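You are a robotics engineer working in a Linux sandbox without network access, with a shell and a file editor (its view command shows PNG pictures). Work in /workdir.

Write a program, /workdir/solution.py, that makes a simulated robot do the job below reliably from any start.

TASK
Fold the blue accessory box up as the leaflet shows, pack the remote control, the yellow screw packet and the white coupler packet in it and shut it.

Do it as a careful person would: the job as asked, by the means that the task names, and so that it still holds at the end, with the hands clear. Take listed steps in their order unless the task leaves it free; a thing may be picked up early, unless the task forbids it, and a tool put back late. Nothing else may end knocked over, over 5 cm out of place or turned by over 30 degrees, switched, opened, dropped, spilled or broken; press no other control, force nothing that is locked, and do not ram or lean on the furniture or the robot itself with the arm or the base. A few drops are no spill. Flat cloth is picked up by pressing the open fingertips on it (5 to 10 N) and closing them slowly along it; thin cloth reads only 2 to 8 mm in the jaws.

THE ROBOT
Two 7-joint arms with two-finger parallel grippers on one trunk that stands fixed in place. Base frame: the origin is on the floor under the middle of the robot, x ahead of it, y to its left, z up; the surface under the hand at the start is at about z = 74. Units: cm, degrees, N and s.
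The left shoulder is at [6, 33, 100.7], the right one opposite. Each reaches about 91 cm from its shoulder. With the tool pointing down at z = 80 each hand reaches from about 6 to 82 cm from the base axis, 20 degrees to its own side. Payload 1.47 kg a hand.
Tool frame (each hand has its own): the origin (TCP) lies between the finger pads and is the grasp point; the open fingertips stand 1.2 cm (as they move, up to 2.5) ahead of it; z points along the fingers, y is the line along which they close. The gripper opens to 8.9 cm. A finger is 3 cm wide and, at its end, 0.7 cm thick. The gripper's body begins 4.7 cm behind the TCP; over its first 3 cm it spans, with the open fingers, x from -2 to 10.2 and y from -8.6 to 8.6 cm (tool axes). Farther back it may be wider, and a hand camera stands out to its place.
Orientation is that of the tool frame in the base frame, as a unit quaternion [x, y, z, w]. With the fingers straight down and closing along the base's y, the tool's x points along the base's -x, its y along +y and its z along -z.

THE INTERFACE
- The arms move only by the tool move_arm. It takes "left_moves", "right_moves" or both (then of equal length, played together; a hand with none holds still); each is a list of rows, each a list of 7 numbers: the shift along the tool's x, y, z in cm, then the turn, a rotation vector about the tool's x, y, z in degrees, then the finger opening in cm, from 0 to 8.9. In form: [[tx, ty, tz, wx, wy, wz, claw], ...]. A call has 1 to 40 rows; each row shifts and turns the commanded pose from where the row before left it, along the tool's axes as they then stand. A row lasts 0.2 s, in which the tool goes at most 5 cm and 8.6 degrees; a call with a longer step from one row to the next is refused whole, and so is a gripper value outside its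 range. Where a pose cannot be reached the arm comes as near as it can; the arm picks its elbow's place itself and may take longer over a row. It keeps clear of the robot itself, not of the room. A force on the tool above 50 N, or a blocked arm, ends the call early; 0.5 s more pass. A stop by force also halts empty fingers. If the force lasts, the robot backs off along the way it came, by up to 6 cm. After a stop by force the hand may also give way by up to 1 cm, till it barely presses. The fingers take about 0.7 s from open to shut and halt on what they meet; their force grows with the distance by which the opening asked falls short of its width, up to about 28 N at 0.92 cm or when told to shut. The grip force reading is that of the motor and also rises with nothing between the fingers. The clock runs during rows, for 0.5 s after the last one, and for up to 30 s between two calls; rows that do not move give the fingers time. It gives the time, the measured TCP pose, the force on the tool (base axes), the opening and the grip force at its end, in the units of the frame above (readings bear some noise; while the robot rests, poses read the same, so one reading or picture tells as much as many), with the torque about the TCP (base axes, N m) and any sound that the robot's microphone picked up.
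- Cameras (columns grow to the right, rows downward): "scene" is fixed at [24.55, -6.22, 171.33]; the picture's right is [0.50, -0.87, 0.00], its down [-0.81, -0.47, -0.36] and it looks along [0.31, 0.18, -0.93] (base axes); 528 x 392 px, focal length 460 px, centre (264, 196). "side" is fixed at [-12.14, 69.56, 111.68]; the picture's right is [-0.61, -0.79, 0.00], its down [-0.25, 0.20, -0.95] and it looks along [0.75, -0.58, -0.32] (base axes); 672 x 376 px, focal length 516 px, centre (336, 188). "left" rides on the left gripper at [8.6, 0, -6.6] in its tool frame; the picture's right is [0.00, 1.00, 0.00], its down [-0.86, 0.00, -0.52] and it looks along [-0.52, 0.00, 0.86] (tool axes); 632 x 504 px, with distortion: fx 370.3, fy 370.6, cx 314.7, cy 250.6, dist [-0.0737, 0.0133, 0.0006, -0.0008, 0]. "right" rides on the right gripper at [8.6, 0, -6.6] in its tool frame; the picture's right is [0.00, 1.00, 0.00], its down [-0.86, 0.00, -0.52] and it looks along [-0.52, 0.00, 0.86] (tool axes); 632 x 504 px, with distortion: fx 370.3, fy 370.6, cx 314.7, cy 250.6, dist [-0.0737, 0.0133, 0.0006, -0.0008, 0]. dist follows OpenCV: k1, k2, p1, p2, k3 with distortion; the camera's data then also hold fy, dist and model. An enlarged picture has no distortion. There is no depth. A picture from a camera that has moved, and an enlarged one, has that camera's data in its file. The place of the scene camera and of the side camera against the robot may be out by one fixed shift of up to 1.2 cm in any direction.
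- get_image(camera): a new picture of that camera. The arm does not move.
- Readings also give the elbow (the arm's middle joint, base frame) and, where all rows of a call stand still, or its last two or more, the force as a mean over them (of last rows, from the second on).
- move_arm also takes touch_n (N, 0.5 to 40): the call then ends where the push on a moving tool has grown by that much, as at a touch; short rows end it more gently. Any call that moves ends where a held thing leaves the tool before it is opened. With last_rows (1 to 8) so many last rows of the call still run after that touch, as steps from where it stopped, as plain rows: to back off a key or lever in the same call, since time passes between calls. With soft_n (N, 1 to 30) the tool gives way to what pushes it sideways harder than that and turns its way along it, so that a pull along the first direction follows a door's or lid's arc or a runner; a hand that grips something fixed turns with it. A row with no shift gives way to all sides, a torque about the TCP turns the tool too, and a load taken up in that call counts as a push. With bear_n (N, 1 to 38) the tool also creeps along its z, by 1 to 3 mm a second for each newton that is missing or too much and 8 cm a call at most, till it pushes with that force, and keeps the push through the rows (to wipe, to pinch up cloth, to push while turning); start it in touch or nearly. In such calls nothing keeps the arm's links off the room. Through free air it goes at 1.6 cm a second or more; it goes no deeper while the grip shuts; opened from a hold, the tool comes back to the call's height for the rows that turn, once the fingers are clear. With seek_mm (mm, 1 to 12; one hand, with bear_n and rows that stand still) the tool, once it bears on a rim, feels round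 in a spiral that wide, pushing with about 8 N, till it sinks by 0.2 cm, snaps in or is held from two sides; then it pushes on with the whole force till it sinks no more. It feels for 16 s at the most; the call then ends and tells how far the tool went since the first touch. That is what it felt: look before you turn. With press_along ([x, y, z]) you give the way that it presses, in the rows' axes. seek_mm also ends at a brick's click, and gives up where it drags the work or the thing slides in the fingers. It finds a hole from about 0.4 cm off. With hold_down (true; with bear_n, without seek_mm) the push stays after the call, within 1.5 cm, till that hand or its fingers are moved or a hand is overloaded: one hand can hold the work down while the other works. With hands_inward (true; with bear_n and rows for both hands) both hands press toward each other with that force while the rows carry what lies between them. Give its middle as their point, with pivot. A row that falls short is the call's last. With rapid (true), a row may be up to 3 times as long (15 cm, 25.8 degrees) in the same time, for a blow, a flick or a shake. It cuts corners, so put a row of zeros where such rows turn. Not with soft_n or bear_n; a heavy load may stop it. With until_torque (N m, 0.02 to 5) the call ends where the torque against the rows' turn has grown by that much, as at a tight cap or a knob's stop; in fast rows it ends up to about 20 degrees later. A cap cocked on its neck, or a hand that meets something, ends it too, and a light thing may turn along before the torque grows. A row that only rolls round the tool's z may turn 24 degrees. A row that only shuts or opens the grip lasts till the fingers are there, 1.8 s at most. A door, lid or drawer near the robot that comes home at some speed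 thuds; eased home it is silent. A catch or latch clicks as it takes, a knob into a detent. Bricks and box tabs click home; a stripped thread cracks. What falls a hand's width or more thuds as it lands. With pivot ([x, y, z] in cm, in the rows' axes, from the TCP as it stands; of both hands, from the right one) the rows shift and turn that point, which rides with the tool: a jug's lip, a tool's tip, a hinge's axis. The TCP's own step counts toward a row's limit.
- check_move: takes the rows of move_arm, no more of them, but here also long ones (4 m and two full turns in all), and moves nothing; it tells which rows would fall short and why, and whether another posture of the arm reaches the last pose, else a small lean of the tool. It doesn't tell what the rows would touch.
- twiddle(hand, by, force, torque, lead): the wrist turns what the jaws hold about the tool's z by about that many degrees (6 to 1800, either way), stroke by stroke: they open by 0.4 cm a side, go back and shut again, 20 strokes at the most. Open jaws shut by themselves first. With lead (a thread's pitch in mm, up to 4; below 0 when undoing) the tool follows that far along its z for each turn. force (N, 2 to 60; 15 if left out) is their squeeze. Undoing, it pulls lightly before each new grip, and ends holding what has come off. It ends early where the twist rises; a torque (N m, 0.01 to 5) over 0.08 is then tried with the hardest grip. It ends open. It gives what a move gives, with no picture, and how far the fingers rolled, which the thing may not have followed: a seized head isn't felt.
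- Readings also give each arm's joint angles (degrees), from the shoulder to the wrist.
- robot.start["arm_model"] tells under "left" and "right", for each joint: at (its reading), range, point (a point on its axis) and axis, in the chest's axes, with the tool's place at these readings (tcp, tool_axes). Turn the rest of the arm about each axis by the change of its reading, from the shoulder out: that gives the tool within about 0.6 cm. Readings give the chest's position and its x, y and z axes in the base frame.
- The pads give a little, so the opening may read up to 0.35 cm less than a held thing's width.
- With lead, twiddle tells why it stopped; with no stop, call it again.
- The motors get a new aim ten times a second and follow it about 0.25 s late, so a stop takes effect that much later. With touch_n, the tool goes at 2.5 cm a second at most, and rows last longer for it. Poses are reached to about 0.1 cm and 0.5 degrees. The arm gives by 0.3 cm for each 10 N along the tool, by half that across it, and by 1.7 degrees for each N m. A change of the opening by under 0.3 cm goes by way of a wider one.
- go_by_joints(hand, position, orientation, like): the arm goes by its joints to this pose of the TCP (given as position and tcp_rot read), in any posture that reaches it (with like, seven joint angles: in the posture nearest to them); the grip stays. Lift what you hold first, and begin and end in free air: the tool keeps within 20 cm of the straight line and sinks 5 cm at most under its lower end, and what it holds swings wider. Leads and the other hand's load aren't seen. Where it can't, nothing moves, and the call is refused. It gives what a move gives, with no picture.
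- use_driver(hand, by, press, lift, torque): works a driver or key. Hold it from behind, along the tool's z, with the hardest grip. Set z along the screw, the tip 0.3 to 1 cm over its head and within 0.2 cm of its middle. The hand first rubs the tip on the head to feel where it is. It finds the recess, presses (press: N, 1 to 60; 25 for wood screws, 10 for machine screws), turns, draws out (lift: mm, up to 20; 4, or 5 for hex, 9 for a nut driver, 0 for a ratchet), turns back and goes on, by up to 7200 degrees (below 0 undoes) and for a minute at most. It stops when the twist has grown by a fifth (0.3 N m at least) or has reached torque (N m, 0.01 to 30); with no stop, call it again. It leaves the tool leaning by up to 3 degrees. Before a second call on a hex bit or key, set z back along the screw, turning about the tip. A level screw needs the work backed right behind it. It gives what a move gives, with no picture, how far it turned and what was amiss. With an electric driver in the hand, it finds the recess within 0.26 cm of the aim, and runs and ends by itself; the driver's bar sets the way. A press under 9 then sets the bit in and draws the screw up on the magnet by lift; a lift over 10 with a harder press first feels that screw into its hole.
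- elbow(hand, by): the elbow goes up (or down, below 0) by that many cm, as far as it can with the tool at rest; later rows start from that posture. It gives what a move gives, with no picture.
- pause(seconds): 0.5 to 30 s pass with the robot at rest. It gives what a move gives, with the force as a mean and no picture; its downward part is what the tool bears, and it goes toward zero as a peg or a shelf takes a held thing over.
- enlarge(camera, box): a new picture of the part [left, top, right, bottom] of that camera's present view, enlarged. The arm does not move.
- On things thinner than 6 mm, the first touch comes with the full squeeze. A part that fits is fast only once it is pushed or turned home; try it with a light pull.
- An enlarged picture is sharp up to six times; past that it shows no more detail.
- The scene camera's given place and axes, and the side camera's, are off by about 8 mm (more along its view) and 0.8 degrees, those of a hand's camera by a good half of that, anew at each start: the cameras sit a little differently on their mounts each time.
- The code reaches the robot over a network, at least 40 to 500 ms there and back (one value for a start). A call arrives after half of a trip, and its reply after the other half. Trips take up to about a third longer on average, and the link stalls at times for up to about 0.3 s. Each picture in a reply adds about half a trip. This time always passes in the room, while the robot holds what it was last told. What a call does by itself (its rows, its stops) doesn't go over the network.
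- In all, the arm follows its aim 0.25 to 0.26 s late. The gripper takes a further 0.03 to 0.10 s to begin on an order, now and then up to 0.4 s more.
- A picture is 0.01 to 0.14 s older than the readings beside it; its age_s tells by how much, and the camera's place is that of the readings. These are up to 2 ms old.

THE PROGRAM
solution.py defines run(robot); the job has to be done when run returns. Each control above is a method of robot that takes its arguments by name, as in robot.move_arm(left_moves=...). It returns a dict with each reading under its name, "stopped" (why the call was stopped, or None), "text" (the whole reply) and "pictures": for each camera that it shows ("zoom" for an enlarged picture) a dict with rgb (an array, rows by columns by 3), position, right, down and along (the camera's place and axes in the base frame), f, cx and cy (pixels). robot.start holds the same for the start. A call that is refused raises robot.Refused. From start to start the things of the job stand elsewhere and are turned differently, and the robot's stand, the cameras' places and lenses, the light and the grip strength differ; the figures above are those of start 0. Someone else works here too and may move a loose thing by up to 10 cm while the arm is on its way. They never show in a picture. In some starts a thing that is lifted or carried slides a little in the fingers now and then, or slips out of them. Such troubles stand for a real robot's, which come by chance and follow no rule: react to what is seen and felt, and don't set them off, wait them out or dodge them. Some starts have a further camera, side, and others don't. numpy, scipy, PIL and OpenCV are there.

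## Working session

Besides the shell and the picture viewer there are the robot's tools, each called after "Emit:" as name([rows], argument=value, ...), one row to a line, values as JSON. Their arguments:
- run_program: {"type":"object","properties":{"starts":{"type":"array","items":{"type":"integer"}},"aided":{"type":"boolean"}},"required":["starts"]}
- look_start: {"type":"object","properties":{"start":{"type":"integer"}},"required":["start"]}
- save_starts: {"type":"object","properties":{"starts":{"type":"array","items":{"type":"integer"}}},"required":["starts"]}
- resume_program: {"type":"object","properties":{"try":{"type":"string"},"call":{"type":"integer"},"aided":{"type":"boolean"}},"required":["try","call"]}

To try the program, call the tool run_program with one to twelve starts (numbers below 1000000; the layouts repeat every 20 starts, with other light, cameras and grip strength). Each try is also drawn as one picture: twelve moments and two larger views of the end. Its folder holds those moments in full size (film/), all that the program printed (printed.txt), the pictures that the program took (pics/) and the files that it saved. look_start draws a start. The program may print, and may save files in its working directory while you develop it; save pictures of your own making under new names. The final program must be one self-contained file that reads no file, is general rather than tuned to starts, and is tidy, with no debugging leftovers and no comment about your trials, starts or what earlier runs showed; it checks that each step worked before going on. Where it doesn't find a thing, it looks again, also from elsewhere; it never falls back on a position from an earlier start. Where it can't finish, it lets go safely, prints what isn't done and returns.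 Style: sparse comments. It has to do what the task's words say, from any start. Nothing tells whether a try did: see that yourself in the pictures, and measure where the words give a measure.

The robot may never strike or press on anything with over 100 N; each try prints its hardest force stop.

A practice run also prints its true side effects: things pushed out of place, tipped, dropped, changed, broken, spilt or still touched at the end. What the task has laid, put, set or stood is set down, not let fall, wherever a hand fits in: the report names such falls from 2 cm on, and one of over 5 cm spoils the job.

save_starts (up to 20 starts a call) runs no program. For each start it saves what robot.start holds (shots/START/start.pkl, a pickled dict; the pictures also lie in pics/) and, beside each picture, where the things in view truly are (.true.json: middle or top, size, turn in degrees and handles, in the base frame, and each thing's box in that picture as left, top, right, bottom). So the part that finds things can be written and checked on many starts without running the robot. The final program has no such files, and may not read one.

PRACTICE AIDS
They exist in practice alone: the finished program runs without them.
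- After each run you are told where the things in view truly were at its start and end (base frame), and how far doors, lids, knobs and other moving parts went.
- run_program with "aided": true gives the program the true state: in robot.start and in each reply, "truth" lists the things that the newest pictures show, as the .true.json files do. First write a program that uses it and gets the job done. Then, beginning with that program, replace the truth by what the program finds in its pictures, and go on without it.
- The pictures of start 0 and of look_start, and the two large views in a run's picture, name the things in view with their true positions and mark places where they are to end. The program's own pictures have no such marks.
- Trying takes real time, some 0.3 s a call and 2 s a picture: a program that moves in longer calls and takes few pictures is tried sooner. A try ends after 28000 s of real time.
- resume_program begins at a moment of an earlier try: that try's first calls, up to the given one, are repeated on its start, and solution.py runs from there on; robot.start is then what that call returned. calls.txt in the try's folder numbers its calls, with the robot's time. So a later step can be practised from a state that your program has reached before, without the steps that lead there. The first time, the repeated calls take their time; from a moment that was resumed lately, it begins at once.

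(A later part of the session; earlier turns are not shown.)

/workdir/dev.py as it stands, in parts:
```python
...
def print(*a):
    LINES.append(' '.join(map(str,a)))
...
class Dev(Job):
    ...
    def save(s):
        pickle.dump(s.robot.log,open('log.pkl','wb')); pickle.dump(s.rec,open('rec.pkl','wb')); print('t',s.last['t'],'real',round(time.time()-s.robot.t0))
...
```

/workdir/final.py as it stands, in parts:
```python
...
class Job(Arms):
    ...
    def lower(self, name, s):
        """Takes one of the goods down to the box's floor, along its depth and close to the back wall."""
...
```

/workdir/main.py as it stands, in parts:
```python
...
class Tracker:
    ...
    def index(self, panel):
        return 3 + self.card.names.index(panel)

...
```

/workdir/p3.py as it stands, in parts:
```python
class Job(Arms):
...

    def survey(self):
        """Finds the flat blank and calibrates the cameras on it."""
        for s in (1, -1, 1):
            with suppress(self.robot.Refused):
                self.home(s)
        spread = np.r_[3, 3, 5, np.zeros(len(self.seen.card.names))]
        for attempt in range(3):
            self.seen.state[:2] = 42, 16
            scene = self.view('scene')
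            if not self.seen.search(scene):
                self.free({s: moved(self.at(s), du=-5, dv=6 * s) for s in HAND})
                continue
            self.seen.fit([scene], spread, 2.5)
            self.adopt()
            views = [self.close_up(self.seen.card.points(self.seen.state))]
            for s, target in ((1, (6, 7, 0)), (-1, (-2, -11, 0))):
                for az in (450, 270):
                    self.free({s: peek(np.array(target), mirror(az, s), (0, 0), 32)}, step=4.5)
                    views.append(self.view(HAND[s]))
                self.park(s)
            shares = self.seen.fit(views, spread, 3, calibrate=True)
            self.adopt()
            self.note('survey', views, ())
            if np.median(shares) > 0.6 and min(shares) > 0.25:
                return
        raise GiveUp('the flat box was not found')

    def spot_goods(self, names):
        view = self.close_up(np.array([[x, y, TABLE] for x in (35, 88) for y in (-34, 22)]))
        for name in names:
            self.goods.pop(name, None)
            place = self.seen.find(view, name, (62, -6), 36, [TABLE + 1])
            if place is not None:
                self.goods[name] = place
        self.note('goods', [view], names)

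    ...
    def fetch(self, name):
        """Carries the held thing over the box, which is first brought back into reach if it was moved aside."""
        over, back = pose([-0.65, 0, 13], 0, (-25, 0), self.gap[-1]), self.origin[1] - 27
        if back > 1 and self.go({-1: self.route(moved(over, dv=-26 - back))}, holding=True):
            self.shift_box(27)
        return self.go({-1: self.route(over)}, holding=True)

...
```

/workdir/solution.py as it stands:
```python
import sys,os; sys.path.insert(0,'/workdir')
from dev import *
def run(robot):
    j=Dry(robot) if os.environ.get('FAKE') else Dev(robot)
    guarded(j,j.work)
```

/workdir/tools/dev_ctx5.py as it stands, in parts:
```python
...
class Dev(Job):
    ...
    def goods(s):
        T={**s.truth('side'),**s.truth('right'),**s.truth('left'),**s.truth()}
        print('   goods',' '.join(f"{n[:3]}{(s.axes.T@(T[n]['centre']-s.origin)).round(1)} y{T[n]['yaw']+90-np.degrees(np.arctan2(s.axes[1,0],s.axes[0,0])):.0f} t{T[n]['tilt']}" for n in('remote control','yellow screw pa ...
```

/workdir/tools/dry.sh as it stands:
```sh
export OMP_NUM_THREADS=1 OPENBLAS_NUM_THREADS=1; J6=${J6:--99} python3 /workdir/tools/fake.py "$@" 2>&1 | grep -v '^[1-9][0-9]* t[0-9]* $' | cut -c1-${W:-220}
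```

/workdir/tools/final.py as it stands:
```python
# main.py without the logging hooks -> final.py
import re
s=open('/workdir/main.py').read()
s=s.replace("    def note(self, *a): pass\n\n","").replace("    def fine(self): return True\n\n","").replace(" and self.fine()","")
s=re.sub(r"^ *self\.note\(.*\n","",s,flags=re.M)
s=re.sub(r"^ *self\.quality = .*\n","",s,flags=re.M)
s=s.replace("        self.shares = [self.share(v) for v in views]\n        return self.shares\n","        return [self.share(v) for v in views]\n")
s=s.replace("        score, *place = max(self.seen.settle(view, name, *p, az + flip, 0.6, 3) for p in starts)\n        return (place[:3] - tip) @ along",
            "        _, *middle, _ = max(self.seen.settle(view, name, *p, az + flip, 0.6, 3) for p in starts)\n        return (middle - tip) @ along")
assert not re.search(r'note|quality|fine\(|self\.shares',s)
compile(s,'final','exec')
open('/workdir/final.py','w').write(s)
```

```bash
cd /workdir && sed -n 830,1262p final.py
```

```text
            self.land(-s)
            self.nudge_back(s)
            self.inspect(s, *names)
            if min(self.seen[name] for name in names) > 75:
                return self.park(s)
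        raise GiveUp(f'the {HAND[s]} ears did not stay in')

    def pinch_ears(self):
        """Pinches the tips of both right ears and draws them down to the floor, which stands both walls up."""
        corner = (rot(Y, 90 - self.seen['back']) @ [-5.63, 0, 0.43])[2] + 0.15
        grip = pose([0.5, -9.55, corner], 180)
        self.free({-1: [moved(grip, z=14, gap=3.5), moved(grip, gap=3.5)]}, step=4.5)
        self.go({-1: grip}, rest=6)
        for force, rock in ((26, 0), (33, 0), (37, 4), (38, 6), (38, 6)):
            q = self.at(-1)
            if q[2] > 0.6:
                # Under load the arm gives way inwards, which would twist the ears in the fingers.
                q = moved(q, dv=np.clip(grip[1] - q[1] - 0.025 * (force - self.force(-1)[2]), -0.7, 0.3))
                path = [turned(q, q[:3] + 0.8 * Z, Y, a) for a in (0, rock, -rock, 0)]
                self.bear(-1, force, [-0.15, 0, -1], path, rows=5, step=0.15, turn=2)
        self.reach_height(-1, max(self.at(-1)[2], 0.3) + 0.45)
        self.go({-1: moved(self.at(-1), dv=np.clip(grip[1] - self.at(-1)[1], -1, 1))}, step=0.3)
        self.tilt_front(1, 87.5)
        self.let_go(1, 4)
        self.seen.set({'front': 87, 'back': 87})
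        self.inspect(1, 'front', 'back')

    def hands_off(self, s):
        self.let_go(s, 4)
        self.park(s)
        self.park(-s)
        self.look(check=['front', 'back'])

    def upright(self):
        return 81.5 < self.seen['front'] < 93 and 81.5 < self.seen['back'] < 93

    def raise_side(self, s):
        """The other hand rolls the box, so that this one gets under the side wall and lifts it."""
        roll, pivot, grip = 15, np.array([0, -s * 10, 0]), self.at(-s)
        crease, outer = np.array([0, s * HALF_V, 0.15]), HAND[s] + ' outer'

        def hook(r, a, lean, out=0.0):
            tip = pivot + rot(s * X, r) @ (crease - pivot) + (15.2 + out) * (s * Y * cos(a) + Z * sin(a))
            return at_side(s, s * tip[1] - HALF_V - 3.2 * sin(lean), tip[2] - 3.2 * cos(lean), lean, 0, RIB, 12 * (1 - r / roll))

        def holder(r):
            return turned(grip, pivot, s * X, r)

        self.free({-s: [holder(roll / 2), holder(roll)], s: moved(hook(roll, 6, 50, 5), z=20)})
        self.free({s: [hook(roll, 6, 50, 4), hook(roll, 6, 50)]})
        plan = [(roll, 24, 50), (11, 33, 48), (7, 43, 44), (3, 53, 38), (0, 62, 32)]
        self.go({-s: [holder(r) for r, _, _ in plan], s: [hook(*p) for p in plan]}, step=1.5)
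        self.seen.set({outer: 56, HAND[s] + ' rim': 7, HAND[s] + ' inner': 6})
        if self.look(s, -s, check=[outer, 'back']) < 1.2 and 45 < self.seen[outer] < 70 and self.upright():
            return True
        self.free({s: drawn_back(self.at(s), 12)}, step=1.5)
        self.park(s)
        self.seen.set({outer: 25 * (self.seen[outer] > 20), HAND[s] + ' rim': 1, HAND[s] + ' inner': 1})
        return False

    def lock_side(self, s):
        """Rolls the side wall's inner half over the ears and squeezes the tabs home. Ends holding the wall."""
        def squeeze(gap, z=1.05):
            return at_side(s, 0.15 - gap, z, 0, gap)

        over = (2.5, 12, 30, 0, FINGER), (0, 12.6, 30, 2, FINGER), (-2.6, 11.7, 30, 5, FINGER), (-4, 9.8, 26, 7, FINGER / 2), (-4.2, 8, 20, 7)
        self.go({s: [at_side(s, *p) for p in over]}, step=0.6)
        self.go({s: [at_side(s, -4.3, 6.8, 14, 5.6), at_side(s, -4.2, 5.2, 6, 4.6)]}, step=0.3)
        self.clicks = 0
        self.go({s: [squeeze(3.6, 3.6), squeeze(3.5, 2), squeeze(3.3)]}, step=0.25, rest=2)
        for _ in range(3):
            self.go({s: [squeeze(2), squeeze(0.85)]}, step=0.25, rest=3)
            if not self.clicks:
                self.go({s: moved(squeeze(0.85), dz=-0.9)}, step=0.15, rest=3, touch_n=30)
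            if not self.clicks:
                self.free({s: moved(self.at(s), z=1.8, gap=0)})
                self.go({s: moved(self.at(s), gap=3)}, rest=4)
            if self.clicks:
                break
        else:
            raise GiveUp(f'the {HAND[s]} wall did not lock')
        # The palm presses the rim level.
        self.free({s: squeeze(0.85)}, step=0.25)
        self.go({s: moved(squeeze(0.85), dz=-2.1)}, step=0.15, rest=3, touch_n=28)
        self.free({s: moved(squeeze(0.85), z=1.8, gap=1.5)}, step=0.3)
        self.go({s: moved(self.at(s), gap=0)}, rest=3)
        for panel in ('outer', 'rim', 'inner', 'front ear', 'back ear'):
            self.locked.append(f'{HAND[s]} {panel}')
            self.seen[self.locked[-1]] = 90

    def left_side(self):
        self.hands_off(1)
        self.ears(1)
        for _ in range(5):
            self.hands_off(-1)
            self.ears(-1)
            self.pinch_ears()
            self.park(1)
            if self.upright() and self.raise_side(1):
                return self.lock_side(1)
        raise GiveUp('the front and back walls could not be kept upright')

    def right_side(self, y):
        grip = self.at(1)
        self.let_go(-1, 3)
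        self.park(-1)
        for _ in range(4):
            self.carry(1, self.origin[0], y, 0)
            if self.look(1) < 1.2 and self.opening(1) > 0.5 and self.raise_side(-1):
                return self.lock_side(-1)
            self.hands_off(1)
            self.free({1: [moved(grip, z=14, gap=3.5), moved(grip, z=9, gap=3.5)]})
            self.go({1: moved(grip, gap=3.5)}, touch_n=12)
            self.go({1: moved(self.at(1), gap=0)}, rest=3)
        raise GiveUp('the right wall could not be raised')

    def berth(self, names):
        """How far left the box has to stand to leave the right hand room over these goods."""
        return max([0] + [y + 23 for x, y, _, _ in map(self.goods.get, set(names) & set(self.goods)) if x < self.origin[0] + 26])

    def build(self):
        start = self.seen.state[:3].copy()
        self.spot_goods(GOODS)
        self.walls(start)
        self.left_side()
        self.right_side(min(27, max(self.origin[1], start[1] + 1.5, self.berth(GOODS))))
        self.let_go(-1, 3)
        self.park(-1)
        self.let_go(1, 3)
        self.park(1)
        self.look(check=['back'])

    def shift_box(self, y):
        self.bring(self.origin[0], y, 0)
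        self.let_go(1)
        self.park(1)
        self.look()

    def inside(self, point):
        return (abs(self.local(point[:3])[:2]) < [HALF_U, HALF_V]).all()

    def grip_for(self, name):
        centre, width = self.local(self.goods[name][:3]), GOODS[name][1]
        az = (self.goods[name][3] - self.seen.state[2] + 50) % 180 - 50
        away = (centre - self.local([*SHOULDER, TABLE]))[:2]
        along, across = np.array([cos(az), sin(az)]), np.array([-sin(az), cos(az)])
        bank = np.clip(2.2 * (np.linalg.norm(away - 12 * along) - 67), 0, 15) * np.sign(away @ across)
        room = 2
        if self.inside(self.goods[name]):
            centre[0], bank, room = min(centre[0], 0.4), 0, 1.2
        hold = (0.7 if 'remote' in name else 0.35) + 1.5 * sin(25)
        return pose(centre + (hold + width / 2 * sin(abs(bank))) * Z, az, -25 * along - bank * across, width + room), hold

    def route(self, goal):
        """The right hand's way to a place, round the lid's wing if that stands between."""
        ends = [moved(self.at(-1), z=14), moved(goal, z=14)]
        via = [moved(q, dv=min(0, -26 - q[1])) if q[0] > 4 else pose([-3, -26, 14], 0, (-25, 0), q[6]) for q in ends]
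        return ends[:1] + via * int((ends[0][0] > 4) != (goal[0] > 4)) + ends[1:] + [goal]

    def search_for(self, name):
        self.park(-1)
        self.spot_goods([name])
        for spot in ((60, 2), (60, -20), (42, -8), (74, -10)):
            if name not in self.goods:
                self.free({-1: peek(self.local([*spot, TABLE]), 0, (-20, 0), 34)}, step=4.5)
                place = self.seen.find(self.view('right'), name, spot, 18, [TABLE + 1, TABLE])
                self.goods.update({} if place is None else {name: place})
        if name not in self.goods:
            raise GiveUp(f'the {name} was not found')

    def pick(self, name):
        """Returns the height of the fingertips over the gripped thing's underside, and which way round it lies."""
        width = GOODS[name][1]
        for attempt in range(5):
            if name not in self.goods:
                self.search_for(name)
            if min(self.berth([name]), 37) > self.origin[1] + 2 and not self.inside(self.goods[name]):
                self.park(-1)
                self.shift_box(min(self.berth([name]), 37))
            self.free({-1: self.route(moved(self.grip_for(name)[0], z=10.5, gap=8.9))}, step=4.5)
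            view, before = self.view('right'), self.goods.pop(name)
            place = self.seen.find(view, name, before, 13, sorted({before[2], TABLE + 1, TABLE})[::-1])
            if place is not None:
                self.goods[name] = place
            if place is not None and np.linalg.norm((place - before)[:2]) < 2.5:
                grip, hold = self.grip_for(name)
                self.free({-1: moved(grip, z=9)})
                early = 0 if self.go({-1: [moved(grip, dz=2.5), grip]}, step=0.5, touch_n=12) else self.at(-1)[2] + 0.15 - grip[2]
                if early < 0.9:
                    grip = moved(grip, dz=early)
                    self.go({-1: moved(grip, gap=width - 1)}, rest=3)
                    held = hold + early, 180 * round((place[3] - self.seen.state[2] - grip[3]) / 180)
                    if self.holds(width) and abs(self.slid(self.view('right'), name, *held)) < 1.2 + 0.3 * attempt:
                        return held
                    self.free({-1: grip})
        return None

    def slid(self, view, name, hold, flip):
        """How far along its length the held thing's middle lies from the fingertips."""
        q = self.at(-1)
        tip, az = self.origin + self.axes @ (q[:3] - hold * Z), self.seen.state[2] + q[3]
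        along = rot(Z, az) @ X
        starts = [tip + d * along + dz * Z for d in np.arange(-3.6, 3.7, 1.2) for dz in (-0.2, 0.2)]
        _, *middle, _ = max(self.seen.settle(view, name, *p, az + flip, 0.6, 3) for p in starts)
        return (middle - tip) @ along

    def fetch(self, name):
        """Carries the held thing over the box, which is first brought back into reach if it was moved aside."""
        over, back = pose([-0.65, 0, 13], 0, (-25, 0), self.gap[-1]), self.origin[1] - 27
        if back > 1 and self.go({-1: self.route(moved(over, dv=-26 - back))}, holding=True):
            self.shift_box(27)
        return self.go({-1: self.route(over)}, holding=True)

    def lower(self, name, s):
        """Takes one of the goods down to the box's floor, along its depth and close to the back wall."""
        width, held = GOODS[name][1], self.pick(name)
        if not (held and self.fetch(name)):
            return False
        spot = pose([0.35 if s else 0.6, 2.4 * s, CARD + held[0]], 0, (-25, 0), width - 1)
        for attempt in range(4):
            if not (self.holds(width) and self.go({-1: moved(spot, du=-0.5, z=10.5)}, holding=True)):
                return False
            view = self.view('right')
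            self.look(views=[view])
            goal = moved(spot, du=np.clip(-self.slid(view, name, *held), -3, 1.5) + 0.3 * attempt)
            self.go({-1: moved(goal, z=10)}, holding=True)
            self.go({-1: [moved(goal, dz=0.5), moved(goal, du=0.3 * (s == 0), dz=0.3), moved(goal, du=0.3 * (s == 0), dz=-0.4)]},
                    step=0.4, touch_n=6, holding=True)
            if self.at(-1)[2] < spot[2] + 3.8:
                return self.holds(width)
        raise GiveUp(f'the {name} does not go into the box')

    def release(self, name, s):
        """Packets on the floor are pushed aside to make room in the middle."""
        width, q = GOODS[name][1], self.at(-1)
        loose = moved(q, dz=0.1, gap=width + 0.6)
        self.free({-1: [loose, moved(loose, dz=2.7)]}, step=1)
        if s and q[2] < 2.6:
            start = pose([0.35, q[1] - s * (width / 2 + FINGER + 0.6), 1.4], 0, (-25, 0))
            end = pose([0.35, s * (7.7 - width - FINGER), 1.4], 0, (-25, 0))
            self.free({-1: moved(start, z=4)}, step=1.5)
            self.go({-1: start}, step=0.5, touch_n=6)
            if self.at(-1)[2] < 1.8:
                self.free({-1: [end, moved(end, dv=-0.5 * s)]}, step=1.5)

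    def holds(self, width):
        return abs(self.opening(-1) - width) < 0.6

    def packed(self, name):
        """Looks for one of the goods in the box."""
        self.free({-1: self.route(pose([-3, -2, 13], 0, (-25, 0), 8.9))})
        view = self.view('right')
        place = self.seen.find(view, name, self.origin, 9, [TABLE + CARD, TABLE + CARD + 1.6])
        self.goods.pop(name, None)
        if place is not None and self.inside(place):
            self.goods[name] = place
        return name in self.goods

    def pack(self):
        self.spot_goods(GOODS)
        for name, s in zip(GOODS, (1, -1, 0)):
            for attempt in range(5):
                if self.lower(name, s):
                    self.release(name, s)
                    break
                # What has slipped into the box is laid down anew if the fingers fit round it.
                if self.packed(name):
                    grip = self.grip_for(name)[0]
                    if attempt > 1 or abs(grip[1]) > 3.3 or abs(grip[3]) > 20:
                        break
            else:
                raise GiveUp(f'the {name} did not get into the box')
            self.park(-1)

    def lid_hinge(self, stand):
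        return np.array([HALF_U + BACK_H * cos(stand), 0, 0.15 + BACK_H * sin(stand)])

    def flap(self, s, stand):
        up = X * cos(stand) + Z * sin(stand)
        crease = self.lid_hinge(stand) + LID * up
        grip = turned(pose(crease + [0, s * 4.5, 4.2], 180 + 270 * s, (0, s * 63)), crease, Y, 90 - stand)
        rest = max(0, self.seen['flap'])
        start = turned(grip, crease, -Y, rest)
        self.free({s: [drawn_back(start, 14, 6), moved(start, gap=6)]})
        self.go({s: start}, rest=3)
        self.go({s: [turned(grip, crease, -Y, a) for a in range(10, 111, 10) if a > rest]}, rest=2)
        self.go({s: [turned(grip, crease, -Y, a) for a in range(100, 59, -10)]})
        self.free({s: [moved(self.at(s), gap=3), drawn_back(self.at(s), 14, 3)]})
        self.seen['flap'] = 57

    def wing(self, s, stand):
        """Pushes a wing round and squeezes it towards the lid, so far that it springs back to square."""
        crease = self.lid_hinge(stand) + 7 * (X * cos(stand) + Z * sin(stand)) + s * 8.7 * Y
        az, lean = 180 + 90 * s, (0, s * 65)
        x = tool_axes(az, lean)[:, 0]

        def push(a, room=None, off=0.0):
            out = X * cos(a) + s * Y * sin(a)
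            p = crease + 4.3 * (s * Y * cos(a) - X * sin(a)) + (0.15 + off) * out
            p += (FINGER * max(0, cos(a)) * X + 1.5 * abs(x[1]) * s * Y)
            gap = 0 if room is None else crease[0] + 0.15 + room - p[0]
            return pose(p + gap / 2 * X, az, lean, gap)

        first = np.clip(self.seen[HAND[s] + ' wing'] - 15, 0, 60)
        self.free({s: [drawn_back(push(first, off=2), 10), push(first, off=2)]})
        self.go({s: [push(a) for a in np.linspace(first, 90, 7)]}, step=1.2)
        self.go({s: [push(90, 1.2), push(105, 1.2), push(120, 1), push(135, 0.5), push(150, 0), push(165, 0)]}, step=0.7, rest=5)
        self.free({s: [push(135, 0.5), push(110, 1.2), push(90, 1.2), drawn_back(push(90, 1.2), 10)]}, step=2)
        self.seen[HAND[s] + ' wing'] = 88

    def shut(self, s, stand, bend):
        """One finger takes the lid down, the other curls the flap in behind the front wall."""
        hinge = self.lid_hinge(stand) + s * 2 * Y

        def ray(a):
            return Z * cos(a) - X * sin(a)

        def claw(tilt, bend, d, room=0.0):
            lean, corner = 0.35 * max(tilt, 0), hinge + LID * ray(tilt)
            front = corner + d * ray(tilt + bend) + 0.15 * ray(tilt + bend - 90)
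            back = corner + 0.15 * ray(tilt - 90)
            back = back + ray(tilt) * ((front - back) @ ray(lean)) / cos(tilt - lean) + room * X
            return pose((front + back) / 2, 180 + 90 * s, (-lean, 0), np.linalg.norm(back - front))

        def press(tilt, lean, gap=7.5):
            return pose(hinge + 6.9 * ray(tilt) + 0.15 * ray(tilt - 90), 180 + 90 * s, (-lean, 0), gap, X, gap / 2)

        stop = pose([HALF_U + 1.75, -7 * s, 5.6], mirror(360, -s), (8, -40 * s))
        self.free({-s: [moved(stop, du=2, dv=-16 * s, z=20), moved(stop, du=2, dv=-10 * s, z=10), moved(stop, du=2), stop]})
        tilt = min(self.seen['lid'] + 1.6 * (self.seen['back'] - stand) - 0.8, 46)
        start = claw(tilt, 100, 4.3, 1.5)
        self.free({s: [moved(start, dv=12 * s, dz=11), moved(start, dz=11), moved(start, dz=6)]})
        caught = self.go({s: [start, claw(tilt, 112, 4.8, 1), claw(tilt, 112, 5.3)]}, step=1, rest=1) and self.last[HAND[s] + '_finger_force'] < 6
        if caught:
            for tilts in ((5, 13, 20, 26, 32, 38, 44), (50, 55), (59, 62), (66, 72)):
                path = [claw(a, np.interp(a, [20, 45, 62, 72], [112, bend, bend, 110]), np.interp(a, [58, 70], [5.3, 3.8])) for a in tilts if a > tilt]
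                self.go({s: path or self.at(s)}, step=0.8)
            for p in (press(71, 8, 5.9), press(72, 8), press(78, 16), press(84, 24), press(90, 24)):
                self.go({s: p}, step=0.6, rest=1)
        loose = moved(self.at(s), du=-0.3 * caught, dz=2, gap=7.5)
        self.free({s: [loose, moved(loose, du=-0.5, z=max(20, loose[2] + 7))], -s: [moved(stop, du=1.5), moved(stop, du=2, dv=-10 * s, z=14)]})

    def press_lid(self, s):
        """Presses the tucked lid level with the rims and feels whether it stays there."""
        spot = pose([-3.8, 0, 7.45], mirror(360, s))
        self.free({s: [moved(spot, z=16), moved(spot, z=11)]})
        for _ in range(4):
            self.go({s: moved(spot, dz=0.4)}, step=0.2, rest=2, touch_n=3)
            if self.at(s, True)[2] < 8 and self.force(s)[2] < 2:
                break
            self.go({s: spot}, step=0.2, rest=2, touch_n=22)
            self.reach_height(s, spot[2], 25)
            self.free({s: moved(spot, z=10)})
        else:
            raise GiveUp('the lid does not stay down')
        self.park(s)

    def inspect_lid(self, s, **options):
        """Looks at the lid in profile, and from above with the arm out of the way."""
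        self.free({s: peek(np.array([-3, 0, 11]), mirror(450, s), (0, 45 * s), 34, 0)}, step=4.5)
        view = self.view(HAND[s])
        self.park(s)
        self.look(views=[view], **options)

    def crease_lid(self):
        """Folds the flap and the wings, while the other hand steadies the box by its front wall."""
        for _ in range(3):
            for s in (-1, 1):
                flap, wing = s < 0 and self.seen['flap'] < 48, self.seen[HAND[s] + ' wing'] < 78
                if flap or wing:
                    self.pinch_front(-s)
                    if self.origin[1] > 16.5 and s < 0:
                        self.bring(self.origin[0], 15, -2)
                    if flap:
                        self.flap(s, self.seen['back'] - 1)
                    if wing:
                        self.wing(s, self.seen['back'] - 1)
                    self.park(s)
                    self.let_go(-s)
                    self.park(-s)
                    self.inspect_lid(s, check=['flap', HAND[s] + ' wing'])
            if self.seen['flap'] > 48 and min(self.seen['left wing'], self.seen['right wing']) > 78:
                return
        raise GiveUp('the flap and the wings did not stay folded')

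    def close(self):
        self.look()
        for _ in range(3):
            self.crease_lid()
            self.shut(-1, 90, 120)
            self.park(-1)
            self.park(1)
            tucked = [{'lid': a, 'flap': 179 - a} for a in (89, 81, 73, 65)]
            self.inspect_lid(-1, guesses=tucked + [{'lid': a, 'flap': 64} for a in range(0, 76, 15)])
            if self.seen['lid'] > 60 and self.seen['lid'] + self.seen['flap'] > 160:
                break
        else:
            raise GiveUp('the lid did not shut')
        self.press_lid(-1)
        self.seen.set({'lid': 87, 'flap': 92, 'left wing': 89, 'right wing': 89})
        self.look(check=['left wing', 'right wing'])
        if min(self.seen[panel] for panel in ('lid', 'left wing', 'right wing')) < 45:
            raise GiveUp('the lid or one of its wings stayed out')

    def withdraw(self):
        """Puts down what the hands hold and takes them clear."""
        for s in HAND:
            with suppress(self.robot.Refused):
                self.sync(s)
                q = self.at(s)
                if self.opening(s) > max(self.gap[s] + 0.5, 3):
                    if q[2] > 9:
                        self.go({s: [moved(q, z=14), pose([-3, -26, 14], 0, (-25, 0), q[6])]}, holding=True)
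                    self.go({s: moved(self.at(s), z=0.5)}, step=0.5, touch_n=6, holding=True)
                q = moved(self.at(s), gap=max(self.opening(s) + 1, 3) if self.opening(s) > 0.08 else 0)
                q[6] = min(q[6], 8.9)
                self.free({s: [q, drawn_back(q, 12)]}, step=1.5)
                self.park(s)


def run(robot):
    job = Job(robot)
    steps = [('finding the box', job.survey), ('folding the box', job.build), ('packing the goods', job.pack), ('shutting the lid', job.close)]
    for i, (_, step) in enumerate(steps):
        try:
            step()
        except (GiveUp, robot.Refused) as trouble:
            job.withdraw()
            print(f'Stopped: {trouble}. Not done: {", ".join(name for name, _ in steps[i:])}.')
            return
    print('The box is folded, packed and shut.')
```

```bash
cd /workdir && ls runs/002_start0/pics/ | head -30
```

```text
000_left.json
000_left.png
000_right.json
000_right.png
000_scene.json
000_scene.png
000_side.json
000_side.png
001_zoom.json
001_zoom.png
002_zoom.json
002_zoom.png
003_zoom.json
003_zoom.png
004_zoom.json
004_zoom.png
005_zoom.json
005_zoom.png
006_zoom.json
006_zoom.png
008_zoom.json
008_zoom.png
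```

```bash
cd /workdir && python -c "
from PIL import Image
import glob
fs=sorted(glob.glob('runs/002_start0/pics/*_zoom.png'))
ims=[Image.open(f).convert('RGB') for f in fs]
print([(f,i.size) for f,i in zip(fs,ims)])
W=Image.new('RGB',(4*480,2*400),'white')
for k,i in enumerate(ims):
    i.thumbnail((480,400)); W.paste(i,((k%4)*480,(k//4)*400))
W.save('/tmp/leaf.png')
"
```

```text
[('runs/002_start0/pics/001_zoom.png', (672, 376)), ('runs/002_start0/pics/002_zoom.png', (672, 376)), ('runs/002_start0/pics/003_zoom.png', (672, 376)), ('runs/002_start0/pics/004_zoom.png', (672, 376)), ('runs/002_start0/pics/005_zoom.png', (672, 376)), ('runs/002_start0/pics/006_zoom.png', (672, 376)), ('runs/002_start0/pics/008_zoom.png', (672, 376))]
```

View /tmp/leaf.png

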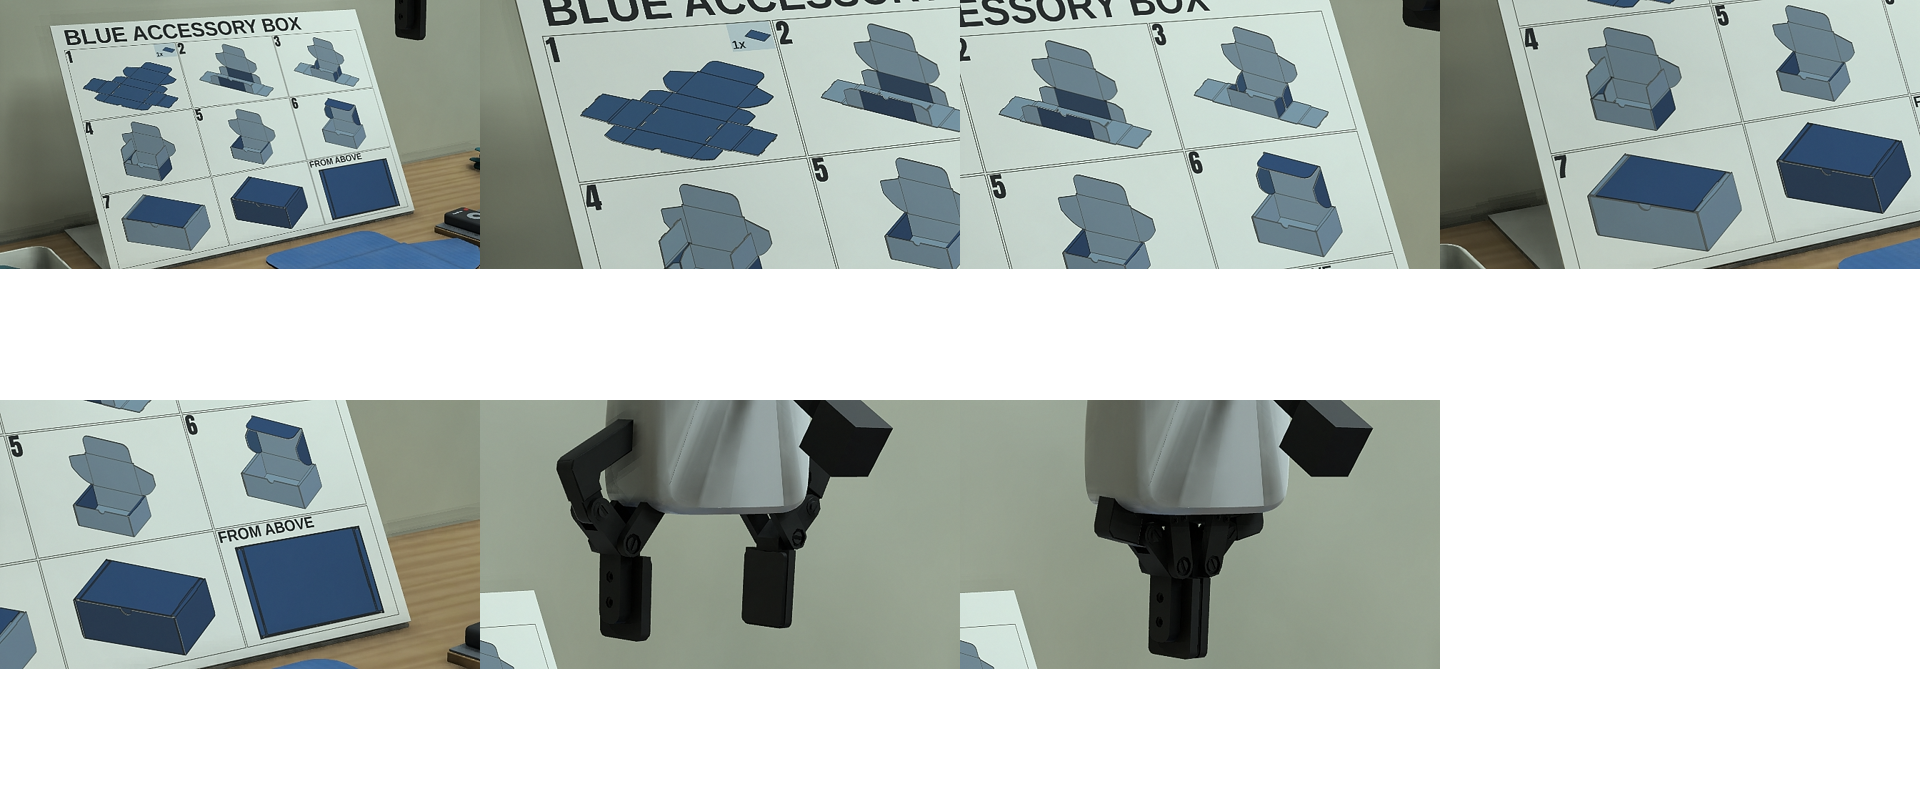

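```bash
cd /workdir && cp solution.py tools/harness.py && python - <<'E'
s=open('p0.py').read()
if not s.startswith('"""'):
    s='"""Folds a flat blank into a roll-end tuck box with two hands, packs three things in it and shuts it."""\n'+s
    open('p0.py','w').write(s)
E
cat tools/build.sh; sh tools/build.sh && python tools/final.py && head -5 final.py && python - <<'E'
import ast,collections
src=open('/workdir/final.py').read()
t=ast.parse(src)
names=collections.Counter()
for n in ast.walk(t):
    if isinstance(n,ast.Name): names[n.id]+=1
    elif isinstance(n,ast.Attribute): names[n.attr]+=1
for n in ast.walk(t):
    if isinstance(n,(ast.FunctionDef,ast.ClassDef)) and not names[n.name]: print('unused def',n.name)
for n in t.body:
    if isinstance(n,ast.Assign):
        for m in ast.walk(n.targets[0]):
            if isinstance(m,ast.Name) and names[m.id]<2: print('unused const',m.id)
for f in ast.walk(t):
    if isinstance(f,ast.FunctionDef):
        st={m.id for m in ast.walk(f) if isinstance(m,ast.Name) and isinstance(m.ctx,ast.Store)}|{a.arg for a in f.args.args}
        ld={m.id for m in ast.walk(f) if isinstance(m,ast.Name) and isinstance(m.ctx,ast.Load)}
        u=st-ld-{'_','self'}
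        if u: print(f.name,u)
E
cp final.py solution.py
```

```text
cd /workdir; cat p0.py p1.py p2.py p3.py > main.py
"""Folds a flat blank into a roll-end tuck box with two hands, packs three things in it and shuts it."""
import re
from contextlib import suppress

import cv2
unused def run
unused def __getitem__
unused def __setitem__
survey {'attempt'}
workplace {'name'}
fetch {'name'}
```

```bash
cd /workdir && grep -n "for attempt in range(3)" p3.py && grep -n "def fetch\|self.fetch\|for name, (gx" p3.py dev.py && python - <<'E'
s=open('p3.py').read()
a=s.index('def survey'); b=s.index('def spot_goods')
print('attempt' in s[a:b].replace('for attempt in range(3)',''))
E
```

```text
51:        for attempt in range(3):
p3.py:254:        for name, (gx, gy, _, az) in self.goods.items():
p3.py:537:    def fetch(self, name):
p3.py:547:        if not (held and self.fetch(name)):
dev.py:44:    def fetch(s,name):
False
```

```bash
cd /workdir && sed -n 40,50p dev.py && python - <<'E'
s=open('p3.py').read()
s=s.replace("        for attempt in range(3):\n            self.seen.state[:2] = 42, 16","        for _ in range(3):\n            self.seen.state[:2] = 42, 16")
s=s.replace("for name, (gx, gy, _, az) in self.goods.items():","for gx, gy, _, az in self.goods.values():")
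s=s.replace("def fetch(self, name):","def fetch(self):").replace("self.fetch(name)","self.fetch()")
open('p3.py','w').write(s)
E
grep -n "fetch" p3.py dev.py
```

```text
        return True
    def pack(s):
        y0=s.rec[0]['state'][:2]
        s.drop=next((dict(d) for k,d in s.drops.items() if np.linalg.norm(y0-k)<0.8),{}); super().pack()
    def fetch(s,name):
        v=s.drop.pop(name[:3],None)
        if v is None: return super().fetch(name)
        q=pose([-2.2 if v<-10 else -0.6,v,13],0,(-25,0),s.gap[-1]); s.go({-1:s.route(q)},holding=True); s.go({-1:moved(q,gap=7)},rest=4); print('TEST DROP',name,v); return False
    def true(s):
        T=s.robot.tr; b=T.get('blue accessory box'); A={KEY[key(n)]:t['now'] for n,t in T.items() if 'now' in t and n.startswith('blue')}
        return (np.r_[b['centre'][:2],b['yaw']+90] if b else None),A
p3.py:537:    def fetch(self):
p3.py:547:        if not (held and self.fetch()):
dev.py:44:    def fetch(s,name):
dev.py:46:        if v is None: return super().fetch(name)
```

```bash
cd /workdir && python - <<'E'
s=open('dev.py').read()
s=s.replace("    def fetch(s,name):\n        v=s.drop.pop(name[:3],None)\n        if v is None: return super().fetch(name)\n","    def lower(s,name,k):\n        s.now=name; return super().lower(name,k)\n    def fetch(s):\n        name=s.now; v=s.drop.pop(name[:3],None)\n        if v is None: return super().fetch()\n")
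open('dev.py','w').write(s)
E
sh tools/build.sh && python tools/final.py && cp tools/harness.py solution.py && sh tools/dry.sh 0 3 2>&1 | tail -8; cp final.py solution.py; grep -n "open(\|import dev\|/workdir" solution.py
```

```text
0 t717 
```

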